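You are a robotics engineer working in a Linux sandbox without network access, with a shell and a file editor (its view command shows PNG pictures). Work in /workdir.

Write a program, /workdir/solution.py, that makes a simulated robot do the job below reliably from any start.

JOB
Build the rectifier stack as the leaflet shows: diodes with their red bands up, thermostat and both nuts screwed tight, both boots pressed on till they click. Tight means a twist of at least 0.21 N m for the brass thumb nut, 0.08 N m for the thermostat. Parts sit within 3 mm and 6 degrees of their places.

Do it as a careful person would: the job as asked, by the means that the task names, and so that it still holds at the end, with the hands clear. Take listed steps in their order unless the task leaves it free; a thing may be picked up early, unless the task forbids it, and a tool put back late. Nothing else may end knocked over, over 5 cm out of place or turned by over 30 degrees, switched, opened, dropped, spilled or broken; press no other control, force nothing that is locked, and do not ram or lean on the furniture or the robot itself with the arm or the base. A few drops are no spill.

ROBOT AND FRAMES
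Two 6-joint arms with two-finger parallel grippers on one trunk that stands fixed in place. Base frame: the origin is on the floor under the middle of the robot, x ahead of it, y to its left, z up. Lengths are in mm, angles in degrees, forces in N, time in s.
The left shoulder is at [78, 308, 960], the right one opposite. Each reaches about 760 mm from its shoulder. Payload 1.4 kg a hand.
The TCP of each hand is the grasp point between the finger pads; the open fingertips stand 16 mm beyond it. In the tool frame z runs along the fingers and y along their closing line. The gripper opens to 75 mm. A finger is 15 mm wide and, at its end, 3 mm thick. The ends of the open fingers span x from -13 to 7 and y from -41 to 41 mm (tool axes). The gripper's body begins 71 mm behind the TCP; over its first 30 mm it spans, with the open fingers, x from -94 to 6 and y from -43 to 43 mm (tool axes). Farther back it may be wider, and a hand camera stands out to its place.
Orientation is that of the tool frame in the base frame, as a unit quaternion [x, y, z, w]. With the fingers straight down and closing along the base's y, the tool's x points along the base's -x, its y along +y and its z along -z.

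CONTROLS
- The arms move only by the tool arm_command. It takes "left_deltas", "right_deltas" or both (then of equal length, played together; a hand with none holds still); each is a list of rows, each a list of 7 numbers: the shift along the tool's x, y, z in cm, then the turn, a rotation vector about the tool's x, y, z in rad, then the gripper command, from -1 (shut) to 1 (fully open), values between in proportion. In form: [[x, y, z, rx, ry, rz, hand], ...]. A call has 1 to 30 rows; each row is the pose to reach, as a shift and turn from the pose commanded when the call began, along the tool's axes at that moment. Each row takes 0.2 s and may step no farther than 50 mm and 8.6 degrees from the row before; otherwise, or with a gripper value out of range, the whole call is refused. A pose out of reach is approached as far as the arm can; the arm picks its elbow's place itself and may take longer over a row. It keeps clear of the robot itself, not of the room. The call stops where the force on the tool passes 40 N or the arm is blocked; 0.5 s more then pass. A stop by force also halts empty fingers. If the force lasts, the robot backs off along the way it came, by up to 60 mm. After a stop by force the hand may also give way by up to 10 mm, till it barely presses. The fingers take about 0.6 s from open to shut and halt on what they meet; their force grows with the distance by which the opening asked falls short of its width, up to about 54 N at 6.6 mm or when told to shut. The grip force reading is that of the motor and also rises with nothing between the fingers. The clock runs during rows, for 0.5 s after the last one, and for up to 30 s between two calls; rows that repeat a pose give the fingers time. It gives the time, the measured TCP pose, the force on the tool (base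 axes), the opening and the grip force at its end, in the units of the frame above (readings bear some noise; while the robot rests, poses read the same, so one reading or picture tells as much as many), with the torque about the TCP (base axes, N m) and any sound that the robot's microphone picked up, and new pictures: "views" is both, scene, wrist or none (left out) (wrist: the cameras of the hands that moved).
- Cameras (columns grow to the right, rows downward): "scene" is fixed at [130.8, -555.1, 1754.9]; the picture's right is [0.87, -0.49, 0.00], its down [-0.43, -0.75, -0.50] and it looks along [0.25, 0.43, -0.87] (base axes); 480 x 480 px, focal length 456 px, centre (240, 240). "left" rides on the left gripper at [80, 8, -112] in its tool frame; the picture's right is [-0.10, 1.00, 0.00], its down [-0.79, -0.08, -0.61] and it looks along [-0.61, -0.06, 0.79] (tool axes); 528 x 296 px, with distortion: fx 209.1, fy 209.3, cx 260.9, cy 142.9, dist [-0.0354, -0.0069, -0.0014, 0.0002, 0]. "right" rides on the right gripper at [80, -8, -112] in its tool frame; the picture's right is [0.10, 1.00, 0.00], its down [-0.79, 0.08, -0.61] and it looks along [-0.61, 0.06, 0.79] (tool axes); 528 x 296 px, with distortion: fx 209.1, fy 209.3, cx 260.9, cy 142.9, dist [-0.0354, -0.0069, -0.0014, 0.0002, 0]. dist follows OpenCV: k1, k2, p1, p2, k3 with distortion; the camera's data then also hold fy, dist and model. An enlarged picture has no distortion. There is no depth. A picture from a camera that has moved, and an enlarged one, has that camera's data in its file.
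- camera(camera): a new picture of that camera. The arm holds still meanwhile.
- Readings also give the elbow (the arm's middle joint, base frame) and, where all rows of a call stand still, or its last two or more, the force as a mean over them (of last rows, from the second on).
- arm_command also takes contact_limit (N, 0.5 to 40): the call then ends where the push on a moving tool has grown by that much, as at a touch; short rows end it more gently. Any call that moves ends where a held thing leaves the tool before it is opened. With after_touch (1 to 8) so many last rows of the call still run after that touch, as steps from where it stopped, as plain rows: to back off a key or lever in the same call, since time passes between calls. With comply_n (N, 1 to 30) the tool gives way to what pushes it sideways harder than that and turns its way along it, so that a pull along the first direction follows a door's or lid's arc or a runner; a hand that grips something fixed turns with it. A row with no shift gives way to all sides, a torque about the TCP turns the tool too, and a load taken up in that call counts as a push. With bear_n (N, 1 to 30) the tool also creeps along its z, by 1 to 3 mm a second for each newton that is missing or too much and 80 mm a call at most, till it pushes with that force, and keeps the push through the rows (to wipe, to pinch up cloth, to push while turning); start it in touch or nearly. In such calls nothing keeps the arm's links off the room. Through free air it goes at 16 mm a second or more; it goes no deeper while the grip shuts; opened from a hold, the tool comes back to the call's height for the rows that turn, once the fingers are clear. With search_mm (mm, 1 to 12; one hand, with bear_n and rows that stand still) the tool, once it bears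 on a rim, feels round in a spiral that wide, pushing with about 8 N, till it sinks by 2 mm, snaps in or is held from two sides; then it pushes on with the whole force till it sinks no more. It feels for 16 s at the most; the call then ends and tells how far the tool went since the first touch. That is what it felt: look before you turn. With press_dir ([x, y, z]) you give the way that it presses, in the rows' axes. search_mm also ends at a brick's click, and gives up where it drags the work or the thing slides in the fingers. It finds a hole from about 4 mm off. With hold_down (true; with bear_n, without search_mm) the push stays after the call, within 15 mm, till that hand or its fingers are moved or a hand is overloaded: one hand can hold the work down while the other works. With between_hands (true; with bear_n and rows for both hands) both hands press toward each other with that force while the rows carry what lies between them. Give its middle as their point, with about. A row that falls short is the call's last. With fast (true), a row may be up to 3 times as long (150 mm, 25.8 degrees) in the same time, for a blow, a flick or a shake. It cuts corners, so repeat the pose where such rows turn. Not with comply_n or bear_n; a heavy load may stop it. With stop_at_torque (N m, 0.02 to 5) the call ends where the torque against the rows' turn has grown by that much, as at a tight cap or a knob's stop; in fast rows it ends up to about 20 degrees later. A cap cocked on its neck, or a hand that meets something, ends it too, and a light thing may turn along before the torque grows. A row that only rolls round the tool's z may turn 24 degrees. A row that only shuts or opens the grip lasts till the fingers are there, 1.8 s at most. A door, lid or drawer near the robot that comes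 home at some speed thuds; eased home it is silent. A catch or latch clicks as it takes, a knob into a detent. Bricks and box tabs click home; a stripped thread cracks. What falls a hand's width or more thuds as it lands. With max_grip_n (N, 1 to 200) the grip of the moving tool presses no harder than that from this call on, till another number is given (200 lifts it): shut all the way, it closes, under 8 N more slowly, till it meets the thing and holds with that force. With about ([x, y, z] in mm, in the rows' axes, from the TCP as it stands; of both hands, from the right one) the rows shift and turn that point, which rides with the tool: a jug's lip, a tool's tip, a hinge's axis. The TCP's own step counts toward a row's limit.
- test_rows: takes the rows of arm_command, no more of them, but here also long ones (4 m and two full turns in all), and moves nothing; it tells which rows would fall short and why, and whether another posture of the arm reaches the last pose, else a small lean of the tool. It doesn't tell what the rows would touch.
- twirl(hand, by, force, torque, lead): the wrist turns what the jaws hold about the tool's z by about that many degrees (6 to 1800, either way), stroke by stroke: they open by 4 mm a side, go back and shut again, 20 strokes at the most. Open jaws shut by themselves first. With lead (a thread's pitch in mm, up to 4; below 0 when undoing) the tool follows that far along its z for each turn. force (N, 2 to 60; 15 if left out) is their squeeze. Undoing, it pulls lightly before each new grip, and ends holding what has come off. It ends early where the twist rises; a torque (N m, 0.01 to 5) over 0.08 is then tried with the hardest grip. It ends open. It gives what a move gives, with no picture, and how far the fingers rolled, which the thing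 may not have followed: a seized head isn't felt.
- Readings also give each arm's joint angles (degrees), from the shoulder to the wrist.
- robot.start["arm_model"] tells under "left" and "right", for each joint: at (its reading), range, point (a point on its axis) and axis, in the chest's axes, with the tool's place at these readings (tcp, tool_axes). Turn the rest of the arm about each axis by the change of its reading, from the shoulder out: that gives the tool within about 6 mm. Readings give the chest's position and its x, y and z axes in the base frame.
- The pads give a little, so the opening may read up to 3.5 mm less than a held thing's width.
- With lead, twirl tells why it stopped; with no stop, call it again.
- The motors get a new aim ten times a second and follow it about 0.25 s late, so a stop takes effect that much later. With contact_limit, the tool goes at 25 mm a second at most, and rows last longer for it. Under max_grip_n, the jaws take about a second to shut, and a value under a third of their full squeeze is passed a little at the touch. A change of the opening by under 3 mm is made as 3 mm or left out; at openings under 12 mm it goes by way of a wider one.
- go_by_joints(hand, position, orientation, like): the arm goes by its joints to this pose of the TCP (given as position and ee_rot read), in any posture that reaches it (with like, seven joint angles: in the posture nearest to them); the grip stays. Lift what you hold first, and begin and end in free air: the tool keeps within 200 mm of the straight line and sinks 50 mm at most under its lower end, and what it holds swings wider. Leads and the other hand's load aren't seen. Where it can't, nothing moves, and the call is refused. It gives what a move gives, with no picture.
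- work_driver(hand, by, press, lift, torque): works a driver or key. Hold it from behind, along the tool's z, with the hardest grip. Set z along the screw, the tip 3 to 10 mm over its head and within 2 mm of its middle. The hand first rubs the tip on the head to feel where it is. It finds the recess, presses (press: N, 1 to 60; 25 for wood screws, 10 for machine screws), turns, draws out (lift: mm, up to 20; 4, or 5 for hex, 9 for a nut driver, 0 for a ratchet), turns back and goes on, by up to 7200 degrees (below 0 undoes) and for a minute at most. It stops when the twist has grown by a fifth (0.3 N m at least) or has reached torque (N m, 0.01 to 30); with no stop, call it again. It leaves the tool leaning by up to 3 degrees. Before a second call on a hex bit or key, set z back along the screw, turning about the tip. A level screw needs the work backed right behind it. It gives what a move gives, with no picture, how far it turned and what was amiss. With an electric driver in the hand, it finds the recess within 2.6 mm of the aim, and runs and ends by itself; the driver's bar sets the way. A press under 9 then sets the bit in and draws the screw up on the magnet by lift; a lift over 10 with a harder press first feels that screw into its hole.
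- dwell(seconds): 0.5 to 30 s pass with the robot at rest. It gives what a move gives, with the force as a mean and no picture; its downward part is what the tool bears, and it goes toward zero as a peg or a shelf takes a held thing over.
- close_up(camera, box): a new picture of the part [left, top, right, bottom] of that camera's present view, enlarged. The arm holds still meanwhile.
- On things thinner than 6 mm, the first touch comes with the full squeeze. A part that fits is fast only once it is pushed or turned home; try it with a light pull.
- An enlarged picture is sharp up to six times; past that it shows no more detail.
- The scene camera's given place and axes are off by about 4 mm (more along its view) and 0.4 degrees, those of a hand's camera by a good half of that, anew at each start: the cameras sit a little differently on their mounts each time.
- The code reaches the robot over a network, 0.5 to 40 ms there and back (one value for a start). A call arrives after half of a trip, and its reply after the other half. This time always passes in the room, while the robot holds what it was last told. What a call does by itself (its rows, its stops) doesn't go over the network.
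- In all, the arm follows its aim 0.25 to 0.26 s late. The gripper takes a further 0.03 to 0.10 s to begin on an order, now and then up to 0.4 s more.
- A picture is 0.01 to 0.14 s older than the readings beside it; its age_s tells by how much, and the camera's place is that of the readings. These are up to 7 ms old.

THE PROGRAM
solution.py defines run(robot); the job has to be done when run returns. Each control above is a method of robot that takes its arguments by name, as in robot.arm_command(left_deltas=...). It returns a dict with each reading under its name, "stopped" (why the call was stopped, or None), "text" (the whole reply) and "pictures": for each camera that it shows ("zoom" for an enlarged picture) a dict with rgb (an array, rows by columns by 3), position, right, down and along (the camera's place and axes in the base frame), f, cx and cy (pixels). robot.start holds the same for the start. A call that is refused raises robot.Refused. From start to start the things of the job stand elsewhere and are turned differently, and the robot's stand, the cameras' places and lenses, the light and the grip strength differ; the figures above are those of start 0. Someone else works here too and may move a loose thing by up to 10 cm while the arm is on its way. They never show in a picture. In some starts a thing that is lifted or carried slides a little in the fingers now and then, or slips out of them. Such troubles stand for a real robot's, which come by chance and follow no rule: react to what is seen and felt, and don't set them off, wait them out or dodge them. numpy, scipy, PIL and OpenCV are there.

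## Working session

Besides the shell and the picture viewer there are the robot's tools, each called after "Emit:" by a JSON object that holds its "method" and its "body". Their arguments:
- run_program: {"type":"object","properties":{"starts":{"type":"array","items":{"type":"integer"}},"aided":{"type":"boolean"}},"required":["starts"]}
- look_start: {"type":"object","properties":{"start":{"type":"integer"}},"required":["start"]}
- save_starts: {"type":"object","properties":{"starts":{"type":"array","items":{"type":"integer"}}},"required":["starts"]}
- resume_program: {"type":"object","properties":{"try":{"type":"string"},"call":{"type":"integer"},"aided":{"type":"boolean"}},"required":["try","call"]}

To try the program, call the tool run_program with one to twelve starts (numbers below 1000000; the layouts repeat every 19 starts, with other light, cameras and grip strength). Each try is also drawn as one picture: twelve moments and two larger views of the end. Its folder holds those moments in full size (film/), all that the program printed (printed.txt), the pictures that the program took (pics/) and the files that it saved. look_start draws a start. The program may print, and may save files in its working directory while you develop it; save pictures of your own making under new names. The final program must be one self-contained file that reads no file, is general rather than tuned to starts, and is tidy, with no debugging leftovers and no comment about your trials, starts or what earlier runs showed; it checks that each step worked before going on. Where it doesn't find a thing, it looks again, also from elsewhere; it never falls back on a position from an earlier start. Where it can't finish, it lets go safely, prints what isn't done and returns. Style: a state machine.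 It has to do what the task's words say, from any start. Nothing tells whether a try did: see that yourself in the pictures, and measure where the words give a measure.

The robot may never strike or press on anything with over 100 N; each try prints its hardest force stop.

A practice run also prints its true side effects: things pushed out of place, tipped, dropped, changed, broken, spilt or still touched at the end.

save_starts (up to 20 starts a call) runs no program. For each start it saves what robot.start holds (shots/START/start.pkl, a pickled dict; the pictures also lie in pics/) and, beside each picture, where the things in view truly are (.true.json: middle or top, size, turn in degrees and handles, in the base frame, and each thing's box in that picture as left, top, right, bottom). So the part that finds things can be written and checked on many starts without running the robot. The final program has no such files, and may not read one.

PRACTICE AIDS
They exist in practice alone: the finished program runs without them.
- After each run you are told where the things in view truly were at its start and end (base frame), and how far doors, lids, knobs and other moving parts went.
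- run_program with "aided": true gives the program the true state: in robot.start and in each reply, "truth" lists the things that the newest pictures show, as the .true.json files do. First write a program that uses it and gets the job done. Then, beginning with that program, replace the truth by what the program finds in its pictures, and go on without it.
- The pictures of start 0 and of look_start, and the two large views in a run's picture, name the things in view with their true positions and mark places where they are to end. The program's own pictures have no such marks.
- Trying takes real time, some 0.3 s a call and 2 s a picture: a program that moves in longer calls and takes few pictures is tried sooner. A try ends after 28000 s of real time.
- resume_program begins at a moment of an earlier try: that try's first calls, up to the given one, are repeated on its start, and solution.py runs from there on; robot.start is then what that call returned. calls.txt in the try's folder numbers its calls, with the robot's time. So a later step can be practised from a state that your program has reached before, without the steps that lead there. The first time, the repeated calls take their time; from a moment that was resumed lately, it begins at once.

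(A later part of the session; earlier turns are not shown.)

Emit:
{"method": "run_program", "body": {"starts": [0,13], "aided": true}}

```text
start 0: the program ran to its end; ended at 144 s after 90 calls; force stops 0; side effects: none; picture: runs/009_start0/film.png
truly, at the start (base frame, mm): lower heat sink middle [509.0, 70.0, 785.0], turned -99.0 degrees; lower bus bar middle [552.0, 395.0, 752.0], turned -90.0 degrees; upper bus bar middle [527.0, -205.0, 748.0], turned 154.0 degrees; diode locator middle [681.0, 70.0, 745.0], turned -82.0 degrees; disc diode middle [420.0, 355.0, 740.0], turned -126.0 degrees; disc diode middle [347.0, 439.0, 740.0], turned 25.0 degrees; disc diode middle [352.0, 165.0, 740.0], turned -121.0 degrees; upper heat sink middle [767.0, 454.0, 748.0], turned 18.0 degrees; stud sleeve middle [405.0, -368.0, 748.0], turned 154.0 degrees; insulating collar middle [358.0, 25.0, 734.0], turned -57.0 degrees; thrust washer middle [539.0, -370.0, 743.0], turned -89.0 degrees; stud sleeve middle [257.0, -198.0, 748.0], turned -51.0 degrees; insulating collar middle [473.0, -398.0, 734.0], turned -167.0 degrees; thrust washer middle [591.0, -369.0, 743.0], turned -89.0 degrees; blue terminal boot middle [333.0, 511.0, 739.0], turned -55.0 degrees; red terminal boot middle [341.0, 361.0, 739.0], turned 105.0 degrees
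truly, at the end (base frame, mm): lower heat sink middle [509.0, 70.0, 785.0], turned -99.0 degrees; lower bus bar middle [552.0, 395.0, 752.0], turned -90.0 degrees; upper bus bar middle [527.0, -205.0, 748.0], turned 154.0 degrees; diode locator middle [681.0, 70.0, 745.0], turned -82.0 degrees; disc diode middle [420.0, 355.0, 740.0], turned -126.0 degrees; disc diode middle [347.0, 439.0, 740.0], turned 25.0 degrees; disc diode middle [352.0, 165.0, 740.0], turned -121.0 degrees; upper heat sink middle [767.0, 454.0, 748.0], turned 18.0 degrees; stud sleeve middle [405.0, -368.0, 748.0], turned 154.0 degrees; insulating collar middle [358.0, 25.0, 734.0], turned -57.0 degrees; thrust washer middle [539.0, -370.0, 743.0], turned -89.0 degrees; stud sleeve middle [257.0, -198.0, 748.0], turned -51.0 degrees; insulating collar middle [473.0, -398.0, 734.0], turned -167.0 degrees; thrust washer middle [591.0, -369.0, 743.0], turned -89.0 degrees; blue terminal boot middle [333.0, 511.0, 739.0], turned -55.0 degrees; red terminal boot middle [341.0, 361.0, 739.0], turned 105.0 degrees
left 81 0.86/7.7 0.88/10.1 0.89/1.5 0.86/1.4 0.86/0.7 0.76/1.4 0.84/2.7 0.78/2.3 0.82/1.8
right 81 0.71/22.7 0.70/6.3 0.80/3.1 0.66/4.7 0.81/3.5 0.81/1.2 0.65/1.2 0.81/4.0 0.79/2.8
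cpu 4

start 13: the program ran to its end; ended at 138 s after 88 calls; force stops 0; side effects: none; picture: runs/009_start13/film.png
truly, at the start (base frame, mm): lower heat sink middle [484.0, 165.0, 785.0], turned -89.0 degrees; lower bus bar middle [561.0, 439.0, 752.0], turned -89.0 degrees; upper bus bar middle [743.0, -167.0, 748.0], turned 47.0 degrees; diode locator middle [643.0, 170.0, 745.0], turned -76.0 degrees; disc diode middle [448.0, 454.0, 740.0], turned 68.0 degrees; disc diode middle [324.0, 549.0, 740.0], turned 24.0 degrees; disc diode middle [332.0, 217.0, 740.0], turned -148.0 degrees; upper heat sink middle [705.0, 559.0, 748.0], turned -80.0 degrees; stud sleeve middle [377.0, 277.0, 748.0], turned -107.0 degrees; insulating collar middle [778.0, -200.0, 734.0], turned 8.0 degrees; thrust washer middle [383.0, -189.0, 743.0], turned -101.0 degrees; stud sleeve middle [456.0, -45.0, 748.0], turned 169.0 degrees; insulating collar middle [421.0, -256.0, 734.0], turned 146.0 degrees; thrust washer middle [434.0, -199.0, 743.0], turned -101.0 degrees; blue terminal boot middle [502.0, 736.0, 739.0], turned 34.0 degrees; red terminal boot middle [398.0, 525.0, 739.0], turned 14.0 degrees
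truly, at the end (base frame, mm): lower heat sink middle [484.0, 165.0, 785.0], turned -89.0 degrees; lower bus bar middle [561.0, 439.0, 752.0], turned -89.0 degrees; upper bus bar middle [743.0, -167.0, 748.0], turned 47.0 degrees; diode locator middle [643.0, 170.0, 745.0], turned -76.0 degrees; disc diode middle [448.0, 454.0, 740.0], turned 68.0 degrees; disc diode middle [324.0, 549.0, 740.0], turned 24.0 degrees; disc diode middle [332.0, 217.0, 740.0], turned -148.0 degrees; upper heat sink middle [705.0, 559.0, 748.0], turned -80.0 degrees; stud sleeve middle [377.0, 277.0, 748.0], turned -107.0 degrees; insulating collar middle [778.0, -200.0, 734.0], turned 8.0 degrees; thrust washer middle [383.0, -189.0, 743.0], turned -101.0 degrees; stud sleeve middle [456.0, -45.0, 748.0], turned 169.0 degrees; insulating collar middle [421.0, -256.0, 734.0], turned 146.0 degrees; thrust washer middle [434.0, -199.0, 743.0], turned -101.0 degrees; blue terminal boot middle [502.0, 736.0, 739.0], turned 34.0 degrees; red terminal boot middle [398.0, 525.0, 739.0], turned 14.0 degrees
left 81 0.79/1.0 0.87/4.8 0.83/5.3 0.84/2.6 0.78/1.5 0.91/2.5 0.79/1.2 0.83/1.8 0.81/1.1
right 81 0.78/30.4 0.77/5.8 0.89/5.7 0.77/2.6 0.74/1.3 0.88/0.7 0.69/4.9 0.80/2.7 0.17/2.7
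cpu 4
```

Emit:
{"method": "run_program", "body": {"starts": [1,2,3,4,5,6,7,8,9], "aided": true}}

```text
start 1: the program ran to its end; ended at 141 s after 90 calls; force stops 0; side effects: none; picture: runs/010_start1/film.png
truly, at the start (base frame, mm): lower heat sink middle [347.0, 195.0, 785.0], turned 175.0 degrees; lower bus bar middle [520.0, 504.0, 752.0], turned -87.0 degrees; upper bus bar middle [331.0, -137.0, 748.0], turned -38.0 degrees; diode locator middle [625.0, 187.0, 745.0], turned -79.0 degrees; disc diode middle [364.0, 412.0, 740.0], turned 164.0 degrees; disc diode middle [272.0, 367.0, 740.0], turned 179.0 degrees; disc diode middle [408.0, 324.0, 740.0], turned 15.0 degrees; upper heat sink middle [639.0, 446.0, 748.0], turned -90.0 degrees; stud sleeve middle [516.0, 195.0, 748.0], turned 16.0 degrees; insulating collar middle [535.0, 150.0, 734.0], turned -128.0 degrees; thrust washer middle [481.0, -330.0, 743.0], turned -79.0 degrees; stud sleeve middle [733.0, -80.0, 748.0], turned 69.0 degrees; insulating collar middle [584.0, -17.0, 734.0], turned 176.0 degrees; thrust washer middle [532.0, -320.0, 743.0], turned -79.0 degrees; blue terminal boot middle [336.0, 486.0, 739.0], turned -162.0 degrees; red terminal boot middle [332.0, 549.0, 739.0], turned 108.0 degrees
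truly, at the end (base frame, mm): lower heat sink middle [347.0, 195.0, 785.0], turned 175.0 degrees; lower bus bar middle [520.0, 504.0, 752.0], turned -87.0 degrees; upper bus bar middle [331.0, -137.0, 748.0], turned -38.0 degrees; diode locator middle [625.0, 187.0, 745.0], turned -79.0 degrees; disc diode middle [364.0, 412.0, 740.0], turned 164.0 degrees; disc diode middle [272.0, 367.0, 740.0], turned 179.0 degrees; disc diode middle [408.0, 324.0, 740.0], turned 15.0 degrees; upper heat sink middle [639.0, 446.0, 748.0], turned -90.0 degrees; stud sleeve middle [516.0, 195.0, 748.0], turned 16.0 degrees; insulating collar middle [535.0, 150.0, 734.0], turned -128.0 degrees; thrust washer middle [481.0, -330.0, 743.0], turned -79.0 degrees; stud sleeve middle [733.0, -80.0, 748.0], turned 69.0 degrees; insulating collar middle [584.0, -17.0, 734.0], turned 176.0 degrees; thrust washer middle [532.0, -320.0, 743.0], turned -79.0 degrees; blue terminal boot middle [336.0, 486.0, 739.0], turned -162.0 degrees; red terminal boot middle [332.0, 549.0, 739.0], turned 108.0 degrees
left 81 0.81/10.3 0.79/5.2 0.84/1.3 0.82/2.3 0.83/3.1 0.84/2.1 0.76/1.0 0.81/1.3 0.71/1.5
right 81 0.79/9.6 0.80/3.4 0.73/1.7 0.77/1.1 0.76/1.4 0.72/2.0 0.75/2.7 0.78/2.7 0.78/0.7
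cpu 5

start 2: the program ran to its end; ended at 153 s after 90 calls; force stops 0; side effects: none; picture: runs/010_start2/film.png
truly, at the start (base frame, mm): lower heat sink middle [387.0, -81.0, 785.0], turned 3.0 degrees; lower bus bar middle [538.0, 231.0, 752.0], turned -87.0 degrees; upper bus bar middle [374.0, -385.0, 747.0], turned 165.0 degrees; diode locator middle [657.0, -60.0, 745.0], turned -77.0 degrees; disc diode middle [506.0, 402.0, 740.0], turned 152.0 degrees; disc diode middle [311.0, 178.0, 740.0], turned 143.0 degrees; disc diode middle [237.0, 316.0, 740.0], turned 146.0 degrees; upper heat sink middle [757.0, 346.0, 748.0], turned -82.0 degrees; stud sleeve middle [447.0, -249.0, 748.0], turned -160.0 degrees; insulating collar middle [635.0, -599.0, 734.0], turned 177.0 degrees; thrust washer middle [531.0, -564.0, 743.0], turned -70.0 degrees; stud sleeve middle [636.0, -284.0, 748.0], turned -71.0 degrees; insulating collar middle [441.0, -567.0, 734.0], turned 84.0 degrees; thrust washer middle [579.0, -546.0, 743.0], turned -70.0 degrees; blue terminal boot middle [407.0, 268.0, 739.0], turned -32.0 degrees; red terminal boot middle [632.0, 105.0, 739.0], turned 98.0 degrees
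truly, at the end (base frame, mm): lower heat sink middle [387.0, -81.0, 785.0], turned 3.0 degrees; lower bus bar middle [538.0, 231.0, 752.0], turned -87.0 degrees; upper bus bar middle [374.0, -385.0, 747.0], turned 165.0 degrees; diode locator middle [657.0, -60.0, 745.0], turned -77.0 degrees; disc diode middle [506.0, 402.0, 740.0], turned 152.0 degrees; disc diode middle [311.0, 178.0, 740.0], turned 143.0 degrees; disc diode middle [237.0, 316.0, 740.0], turned 146.0 degrees; upper heat sink middle [757.0, 346.0, 748.0], turned -82.0 degrees; stud sleeve middle [447.0, -249.0, 748.0], turned -160.0 degrees; insulating collar middle [635.0, -599.0, 734.0], turned 177.0 degrees; thrust washer middle [531.0, -564.0, 743.0], turned -70.0 degrees; stud sleeve middle [636.0, -284.0, 748.0], turned -71.0 degrees; insulating collar middle [441.0, -567.0, 734.0], turned 84.0 degrees; thrust washer middle [579.0, -546.0, 743.0], turned -70.0 degrees; blue terminal boot middle [407.0, 268.0, 739.0], turned -32.0 degrees; red terminal boot middle [632.0, 105.0, 739.0], turned 98.0 degrees
left 81 0.85/8.3 0.82/4.1 0.87/2.9 0.86/1.6 0.77/1.5 0.89/0.7 0.65/2.2 0.82/1.6 0.82/1.2
right 81 0.82/4.3 0.80/3.1 0.71/4.1 0.76/2.1 0.78/1.2 0.69/2.2 0.71/0.3 0.76/1.1 0.80/1.1
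cpu 5

start 3: the program ran to its end; ended at 142 s after 89 calls; force stops 0; side effects: none; picture: runs/010_start3/film.png
truly, at the start (base frame, mm): lower heat sink middle [545.0, 85.0, 785.0], turned -90.0 degrees; lower bus bar middle [591.0, 360.0, 752.0], turned 105.0 degrees; upper bus bar middle [644.0, -225.0, 749.0], turned 158.0 degrees; diode locator middle [724.0, 35.0, 745.0], turned -103.0 degrees; disc diode middle [398.0, 589.0, 740.0], turned 27.0 degrees; disc diode middle [357.0, 173.0, 740.0], turned 116.0 degrees; disc diode middle [386.0, 414.0, 740.0], turned -65.0 degrees; upper heat sink middle [731.0, 381.0, 748.0], turned -88.0 degrees; stud sleeve middle [340.0, -360.0, 748.0], turned 102.0 degrees; insulating collar middle [442.0, -186.0, 734.0], turned 3.0 degrees; thrust washer middle [565.0, -411.0, 743.0], turned -82.0 degrees; stud sleeve middle [646.0, 105.0, 748.0], turned 56.0 degrees; insulating collar middle [490.0, -71.0, 734.0], turned 131.0 degrees; thrust washer middle [616.0, -404.0, 743.0], turned -82.0 degrees; blue terminal boot middle [449.0, 501.0, 739.0], turned -75.0 degrees; red terminal boot middle [397.0, 237.0, 739.0], turned 96.0 degrees
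truly, at the end (base frame, mm): lower heat sink middle [545.0, 85.0, 785.0], turned -90.0 degrees; lower bus bar middle [591.0, 360.0, 752.0], turned 105.0 degrees; upper bus bar middle [644.0, -225.0, 749.0], turned 158.0 degrees; diode locator middle [724.0, 35.0, 745.0], turned -103.0 degrees; disc diode middle [398.0, 589.0, 740.0], turned 27.0 degrees; disc diode middle [357.0, 173.0, 740.0], turned 116.0 degrees; disc diode middle [386.0, 414.0, 740.0], turned -65.0 degrees; upper heat sink middle [731.0, 381.0, 748.0], turned -88.0 degrees; stud sleeve middle [340.0, -360.0, 748.0], turned 102.0 degrees; insulating collar middle [442.0, -186.0, 734.0], turned 3.0 degrees; thrust washer middle [565.0, -411.0, 743.0], turned -82.0 degrees; stud sleeve middle [646.0, 105.0, 748.0], turned 56.0 degrees; insulating collar middle [490.0, -71.0, 734.0], turned 131.0 degrees; thrust washer middle [616.0, -404.0, 743.0], turned -82.0 degrees; blue terminal boot middle [449.0, 501.0, 739.0], turned -75.0 degrees; red terminal boot middle [397.0, 237.0, 739.0], turned 96.0 degrees
left 81 0.78/8.0 0.87/5.1 0.79/3.5 0.79/1.7 0.77/1.3 0.76/2.7 0.75/2.1 0.76/1.4 0.73/2.0
right 81 0.73/15.0 0.75/5.2 0.65/7.3 0.72/4.7 0.75/2.1 0.71/2.4 0.73/2.3 0.65/1.6 0.69/0.7
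cpu 5

start 4: the program ran to its end; ended at 162 s after 92 calls; force stops 0; side effects: none; picture: runs/010_start4/film.png
truly, at the start (base frame, mm): lower heat sink middle [406.0, 220.0, 785.0], turned 114.0 degrees; lower bus bar middle [495.0, 500.0, 752.0], turned -92.0 degrees; upper bus bar middle [581.0, -158.0, 744.0], turned -17.0 degrees; diode locator middle [585.0, 216.0, 745.0], turned -80.0 degrees; disc diode middle [238.0, 655.0, 740.0], turned 171.0 degrees; disc diode middle [287.0, 566.0, 740.0], turned 129.0 degrees; disc diode middle [494.0, 679.0, 740.0], turned -67.0 degrees; upper heat sink middle [738.0, 589.0, 748.0], turned 137.0 degrees; stud sleeve middle [180.0, 52.0, 748.0], turned -116.0 degrees; insulating collar middle [529.0, 35.0, 734.0], turned -159.0 degrees; thrust washer middle [538.0, -317.0, 743.0], turned -59.0 degrees; stud sleeve middle [306.0, 29.0, 748.0], turned -86.0 degrees; insulating collar middle [399.0, -304.0, 734.0], turned 156.0 degrees; thrust washer middle [582.0, -290.0, 743.0], turned -59.0 degrees; blue terminal boot middle [195.0, 592.0, 739.0], turned 72.0 degrees; red terminal boot middle [609.0, 379.0, 739.0], turned -145.0 degrees
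truly, at the end (base frame, mm): lower heat sink middle [406.0, 220.0, 785.0], turned 114.0 degrees; lower bus bar middle [495.0, 500.0, 752.0], turned -92.0 degrees; upper bus bar middle [581.0, -158.0, 744.0], turned -17.0 degrees; diode locator middle [585.0, 216.0, 745.0], turned -80.0 degrees; disc diode middle [238.0, 655.0, 740.0], turned 171.0 degrees; disc diode middle [287.0, 566.0, 740.0], turned 129.0 degrees; disc diode middle [494.0, 679.0, 740.0], turned -67.0 degrees; upper heat sink middle [738.0, 589.0, 748.0], turned 137.0 degrees; stud sleeve middle [180.0, 52.0, 748.0], turned -116.0 degrees; insulating collar middle [529.0, 35.0, 734.0], turned -159.0 degrees; thrust washer middle [538.0, -317.0, 743.0], turned -59.0 degrees; stud sleeve middle [306.0, 29.0, 748.0], turned -86.0 degrees; insulating collar middle [399.0, -304.0, 734.0], turned 156.0 degrees; thrust washer middle [582.0, -290.0, 743.0], turned -59.0 degrees; blue terminal boot middle [195.0, 592.0, 739.0], turned 72.0 degrees; red terminal boot middle [609.0, 379.0, 739.0], turned -145.0 degrees
left 81 0.81/7.7 0.87/4.3 0.77/4.9 0.77/2.7 0.82/2.5 0.79/1.5 0.72/1.5 0.79/0.5 0.79/1.7
right 81 0.80/19.0 0.78/4.3 0.83/1.4 0.77/0.6 0.72/2.5 0.83/1.9 0.71/3.4 0.85/1.9 0.71/2.3
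cpu 5

start 5: the program ran to its end; ended at 153 s after 91 calls; force stops 0; side effects: none; picture: runs/010_start5/film.png
truly, at the start (base frame, mm): lower heat sink middle [343.0, -157.0, 785.0], turned -172.0 degrees; lower bus bar middle [529.0, 224.0, 752.0], turned -91.0 degrees; upper bus bar middle [425.0, -628.0, 740.0], turned -175.0 degrees; diode locator middle [544.0, -132.0, 745.0], turned -76.0 degrees; disc diode middle [509.0, 391.0, 740.0], turned -173.0 degrees; disc diode middle [447.0, -27.0, 740.0], turned -86.0 degrees; disc diode middle [221.0, 363.0, 740.0], turned -142.0 degrees; upper heat sink middle [637.0, 128.0, 748.0], turned 89.0 degrees; stud sleeve middle [594.0, -349.0, 748.0], turned -25.0 degrees; insulating collar middle [612.0, -530.0, 734.0], turned -45.0 degrees; thrust washer middle [476.0, -583.0, 743.0], turned -64.0 degrees; stud sleeve middle [367.0, -381.0, 748.0], turned 18.0 degrees; insulating collar middle [386.0, -334.0, 734.0], turned 111.0 degrees; thrust washer middle [523.0, -561.0, 743.0], turned -64.0 degrees; blue terminal boot middle [180.0, 32.0, 739.0], turned -105.0 degrees; red terminal boot middle [253.0, 148.0, 739.0], turned 44.0 degrees
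truly, at the end (base frame, mm): lower heat sink middle [343.0, -157.0, 785.0], turned -172.0 degrees; lower bus bar middle [529.0, 224.0, 752.0], turned -91.0 degrees; upper bus bar middle [425.0, -628.0, 740.0], turned -175.0 degrees; diode locator middle [544.0, -132.0, 745.0], turned -76.0 degrees; disc diode middle [509.0, 391.0, 740.0], turned -173.0 degrees; disc diode middle [447.0, -27.0, 740.0], turned -86.0 degrees; disc diode middle [221.0, 363.0, 740.0], turned -142.0 degrees; upper heat sink middle [637.0, 128.0, 748.0], turned 89.0 degrees; stud sleeve middle [594.0, -349.0, 748.0], turned -25.0 degrees; insulating collar middle [612.0, -530.0, 734.0], turned -45.0 degrees; thrust washer middle [476.0, -583.0, 743.0], turned -64.0 degrees; stud sleeve middle [367.0, -381.0, 748.0], turned 18.0 degrees; insulating collar middle [386.0, -334.0, 734.0], turned 111.0 degrees; thrust washer middle [523.0, -561.0, 743.0], turned -64.0 degrees; blue terminal boot middle [180.0, 32.0, 739.0], turned -105.0 degrees; red terminal boot middle [253.0, 148.0, 739.0], turned 44.0 degrees
left 81 0.83/13.2 0.80/3.6 0.80/12.2 0.80/4.0 0.84/0.9 0.79/1.1 0.82/1.9 0.82/2.0 0.83/0.7
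right 81 0.79/14.1 0.73/7.2 0.77/2.3 0.72/3.6 0.80/2.9 0.71/1.8 0.76/0.5 0.80/0.7 0.74/1.0
cpu 5

start 6: the program ran to its end; ended at 141 s after 89 calls; force stops 0; side effects: none; picture: runs/010_start6/film.png
truly, at the start (base frame, mm): lower heat sink middle [575.0, 157.0, 785.0], turned 91.0 degrees; lower bus bar middle [613.0, 437.0, 752.0], turned -85.0 degrees; upper bus bar middle [399.0, -175.0, 740.0], turned 81.0 degrees; diode locator middle [710.0, 147.0, 745.0], turned -87.0 degrees; disc diode middle [331.0, 290.0, 740.0], turned -56.0 degrees; disc diode middle [419.0, 351.0, 740.0], turned -91.0 degrees; disc diode middle [313.0, 598.0, 740.0], turned 60.0 degrees; upper heat sink middle [735.0, 443.0, 748.0], turned -90.0 degrees; stud sleeve middle [474.0, 170.0, 748.0], turned -161.0 degrees; insulating collar middle [656.0, -6.0, 734.0], turned 113.0 degrees; thrust washer middle [539.0, -308.0, 743.0], turned -101.0 degrees; stud sleeve middle [783.0, -276.0, 748.0], turned 130.0 degrees; insulating collar middle [410.0, 123.0, 734.0], turned 8.0 degrees; thrust washer middle [590.0, -318.0, 743.0], turned -101.0 degrees; blue terminal boot middle [649.0, 591.0, 739.0], turned -141.0 degrees; red terminal boot middle [426.0, 554.0, 739.0], turned 90.0 degrees
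truly, at the end (base frame, mm): lower heat sink middle [575.0, 157.0, 785.0], turned 91.0 degrees; lower bus bar middle [613.0, 437.0, 752.0], turned -85.0 degrees; upper bus bar middle [399.0, -175.0, 740.0], turned 81.0 degrees; diode locator middle [710.0, 147.0, 745.0], turned -87.0 degrees; disc diode middle [331.0, 290.0, 740.0], turned -56.0 degrees; disc diode middle [419.0, 351.0, 740.0], turned -91.0 degrees; disc diode middle [313.0, 598.0, 740.0], turned 60.0 degrees; upper heat sink middle [735.0, 443.0, 748.0], turned -90.0 degrees; stud sleeve middle [474.0, 170.0, 748.0], turned -161.0 degrees; insulating collar middle [656.0, -6.0, 734.0], turned 113.0 degrees; thrust washer middle [539.0, -308.0, 743.0], turned -101.0 degrees; stud sleeve middle [783.0, -276.0, 748.0], turned 130.0 degrees; insulating collar middle [410.0, 123.0, 734.0], turned 8.0 degrees; thrust washer middle [590.0, -318.0, 743.0], turned -101.0 degrees; blue terminal boot middle [649.0, 591.0, 739.0], turned -141.0 degrees; red terminal boot middle [426.0, 554.0, 739.0], turned 90.0 degrees
left 81 0.87/10.5 0.90/3.7 0.90/3.5 0.88/1.7 0.83/1.9 0.86/0.8 0.85/2.1 0.84/1.9 0.85/0.5
right 66 0.77/17.2 0.75/5.0 0.82/4.4 0.76/1.5 0.84/2.3 0.87/1.5 0.70/2.1 0.78/1.2 0.81/0.8
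cpu 5

start 7: the program ran to its end; ended at 145 s after 89 calls; force stops 0; side effects: none; picture: runs/010_start7/film.png
truly, at the start (base frame, mm): lower heat sink middle [495.0, 85.0, 785.0], turned -90.0 degrees; lower bus bar middle [563.0, 405.0, 752.0], turned -104.0 degrees; upper bus bar middle [555.0, -346.0, 747.0], turned -12.0 degrees; diode locator middle [675.0, 63.0, 745.0], turned -89.0 degrees; disc diode middle [293.0, 161.0, 740.0], turned -124.0 degrees; disc diode middle [603.0, 234.0, 740.0], turned -83.0 degrees; disc diode middle [376.0, 65.0, 740.0], turned -68.0 degrees; upper heat sink middle [736.0, 453.0, 748.0], turned 83.0 degrees; stud sleeve middle [585.0, -70.0, 748.0], turned 2.0 degrees; insulating collar middle [302.0, -52.0, 734.0], turned -158.0 degrees; thrust washer middle [438.0, -435.0, 743.0], turned -55.0 degrees; stud sleeve middle [252.0, -240.0, 748.0], turned -81.0 degrees; insulating collar middle [248.0, -19.0, 734.0], turned 77.0 degrees; thrust washer middle [481.0, -406.0, 743.0], turned -55.0 degrees; blue terminal boot middle [577.0, 575.0, 739.0], turned -145.0 degrees; red terminal boot middle [268.0, 411.0, 739.0], turned -177.0 degrees
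truly, at the end (base frame, mm): lower heat sink middle [495.0, 85.0, 785.0], turned -90.0 degrees; lower bus bar middle [563.0, 405.0, 752.0], turned -104.0 degrees; upper bus bar middle [555.0, -346.0, 747.0], turned -12.0 degrees; diode locator middle [675.0, 63.0, 745.0], turned -89.0 degrees; disc diode middle [293.0, 161.0, 740.0], turned -124.0 degrees; disc diode middle [603.0, 234.0, 740.0], turned -83.0 degrees; disc diode middle [376.0, 65.0, 740.0], turned -68.0 degrees; upper heat sink middle [736.0, 453.0, 748.0], turned 83.0 degrees; stud sleeve middle [585.0, -70.0, 748.0], turned 2.0 degrees; insulating collar middle [302.0, -52.0, 734.0], turned -158.0 degrees; thrust washer middle [438.0, -435.0, 743.0], turned -55.0 degrees; stud sleeve middle [252.0, -240.0, 748.0], turned -81.0 degrees; insulating collar middle [248.0, -19.0, 734.0], turned 77.0 degrees; thrust washer middle [481.0, -406.0, 743.0], turned -55.0 degrees; blue terminal boot middle [577.0, 575.0, 739.0], turned -145.0 degrees; red terminal boot middle [268.0, 411.0, 739.0], turned -177.0 degrees
left 81 0.85/19.5 0.84/6.1 0.77/0.9 0.84/2.0 0.79/2.2 0.82/0.5 0.75/1.0 0.85/2.0 0.76/1.5
right 81 0.76/26.7 0.81/11.4 0.87/0.9 0.73/1.4 0.76/1.2 0.85/2.7 0.73/2.4 0.74/1.5 0.85/0.2
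cpu 5

start 8: the program ran to its end; ended at 133 s after 88 calls; force stops 0; side effects: none; picture: runs/010_start8/film.png
truly, at the start (base frame, mm): lower heat sink middle [509.0, 96.0, 785.0], turned -92.0 degrees; lower bus bar middle [579.0, 435.0, 752.0], turned 86.0 degrees; upper bus bar middle [420.0, -129.0, 745.0], turned -7.0 degrees; diode locator middle [676.0, 76.0, 745.0], turned -94.0 degrees; disc diode middle [358.0, 384.0, 740.0], turned 31.0 degrees; disc diode middle [334.0, 457.0, 740.0], turned -89.0 degrees; disc diode middle [393.0, 291.0, 740.0], turned 159.0 degrees; upper heat sink middle [685.0, 435.0, 748.0], turned -90.0 degrees; stud sleeve middle [490.0, 277.0, 748.0], turned -1.0 degrees; insulating collar middle [359.0, 123.0, 734.0], turned 114.0 degrees; thrust washer middle [587.0, -310.0, 743.0], turned -81.0 degrees; stud sleeve middle [338.0, -312.0, 748.0], turned -157.0 degrees; insulating collar middle [649.0, -146.0, 734.0], turned -112.0 degrees; thrust washer middle [639.0, -302.0, 743.0], turned -81.0 degrees; blue terminal boot middle [452.0, 457.0, 739.0], turned -83.0 degrees; red terminal boot middle [334.0, 564.0, 739.0], turned -64.0 degrees
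truly, at the end (base frame, mm): lower heat sink middle [509.0, 96.0, 785.0], turned -92.0 degrees; lower bus bar middle [579.0, 435.0, 752.0], turned 86.0 degrees; upper bus bar middle [420.0, -129.0, 745.0], turned -7.0 degrees; diode locator middle [676.0, 76.0, 745.0], turned -94.0 degrees; disc diode middle [358.0, 384.0, 740.0], turned 31.0 degrees; disc diode middle [334.0, 457.0, 740.0], turned -89.0 degrees; disc diode middle [393.0, 291.0, 740.0], turned 159.0 degrees; upper heat sink middle [685.0, 435.0, 748.0], turned -90.0 degrees; stud sleeve middle [490.0, 277.0, 748.0], turned -1.0 degrees; insulating collar middle [359.0, 123.0, 734.0], turned 114.0 degrees; thrust washer middle [587.0, -310.0, 743.0], turned -81.0 degrees; stud sleeve middle [338.0, -312.0, 748.0], turned -157.0 degrees; insulating collar middle [649.0, -146.0, 734.0], turned -112.0 degrees; thrust washer middle [639.0, -302.0, 743.0], turned -81.0 degrees; blue terminal boot middle [452.0, 457.0, 739.0], turned -83.0 degrees; red terminal boot middle [334.0, 564.0, 739.0], turned -64.0 degrees
left 81 0.75/8.4 0.77/7.5 0.86/3.9 0.77/6.0 0.78/1.4 0.76/1.9 0.80/1.9 0.75/2.0 0.83/1.6
right 81 0.77/8.1 0.79/7.1 0.83/2.1 0.69/4.6 0.78/0.6 0.76/1.4 0.85/1.1 0.84/1.4 0.84/0.4
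cpu 5

start 9: the program ran to its end; ended at 144 s after 89 calls; force stops 0; side effects: none; picture: runs/010_start9/film.png
truly, at the start (base frame, mm): lower heat sink middle [524.0, 95.0, 785.0], turned -89.0 degrees; lower bus bar middle [486.0, 396.0, 752.0], turned -89.0 degrees; upper bus bar middle [574.0, -376.0, 749.0], turned -57.0 degrees; diode locator middle [648.0, 24.0, 745.0], turned -94.0 degrees; disc diode middle [660.0, 189.0, 740.0], turned -73.0 degrees; disc diode middle [344.0, 460.0, 740.0], turned -164.0 degrees; disc diode middle [377.0, 38.0, 740.0], turned -130.0 degrees; upper heat sink middle [786.0, 362.0, 748.0], turned -180.0 degrees; stud sleeve middle [452.0, -129.0, 748.0], turned -59.0 degrees; insulating collar middle [709.0, -296.0, 734.0], turned 13.0 degrees; thrust washer middle [475.0, -431.0, 743.0], turned -95.0 degrees; stud sleeve middle [269.0, -241.0, 748.0], turned 114.0 degrees; insulating collar middle [534.0, -174.0, 734.0], turned -102.0 degrees; thrust washer middle [527.0, -436.0, 743.0], turned -95.0 degrees; blue terminal boot middle [612.0, 503.0, 739.0], turned 178.0 degrees; red terminal boot middle [723.0, 424.0, 739.0], turned 10.0 degrees
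truly, at the end (base frame, mm): lower heat sink middle [524.0, 95.0, 785.0], turned -89.0 degrees; lower bus bar middle [486.0, 396.0, 752.0], turned -89.0 degrees; upper bus bar middle [574.0, -376.0, 749.0], turned -57.0 degrees; diode locator middle [648.0, 24.0, 745.0], turned -94.0 degrees; disc diode middle [660.0, 189.0, 740.0], turned -73.0 degrees; disc diode middle [344.0, 460.0, 740.0], turned -164.0 degrees; disc diode middle [377.0, 38.0, 740.0], turned -130.0 degrees; upper heat sink middle [786.0, 362.0, 748.0], turned -180.0 degrees; stud sleeve middle [452.0, -129.0, 748.0], turned -59.0 degrees; insulating collar middle [709.0, -296.0, 734.0], turned 13.0 degrees; thrust washer middle [475.0, -431.0, 743.0], turned -95.0 degrees; stud sleeve middle [269.0, -241.0, 748.0], turned 114.0 degrees; insulating collar middle [534.0, -174.0, 734.0], turned -102.0 degrees; thrust washer middle [527.0, -436.0, 743.0], turned -95.0 degrees; blue terminal boot middle [612.0, 503.0, 739.0], turned 178.0 degrees; red terminal boot middle [723.0, 424.0, 739.0], turned 10.0 degrees
left 81 0.77/9.3 0.78/6.1 0.76/7.6 0.80/4.2 0.79/1.0 0.78/1.9 0.82/1.8 0.80/1.8 0.73/2.6
right 81 0.79/11.5 0.80/9.5 0.74/4.3 0.67/4.3 0.75/2.2 0.81/2.1 0.72/1.6 0.71/0.8 0.86/0.7
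cpu 5
```

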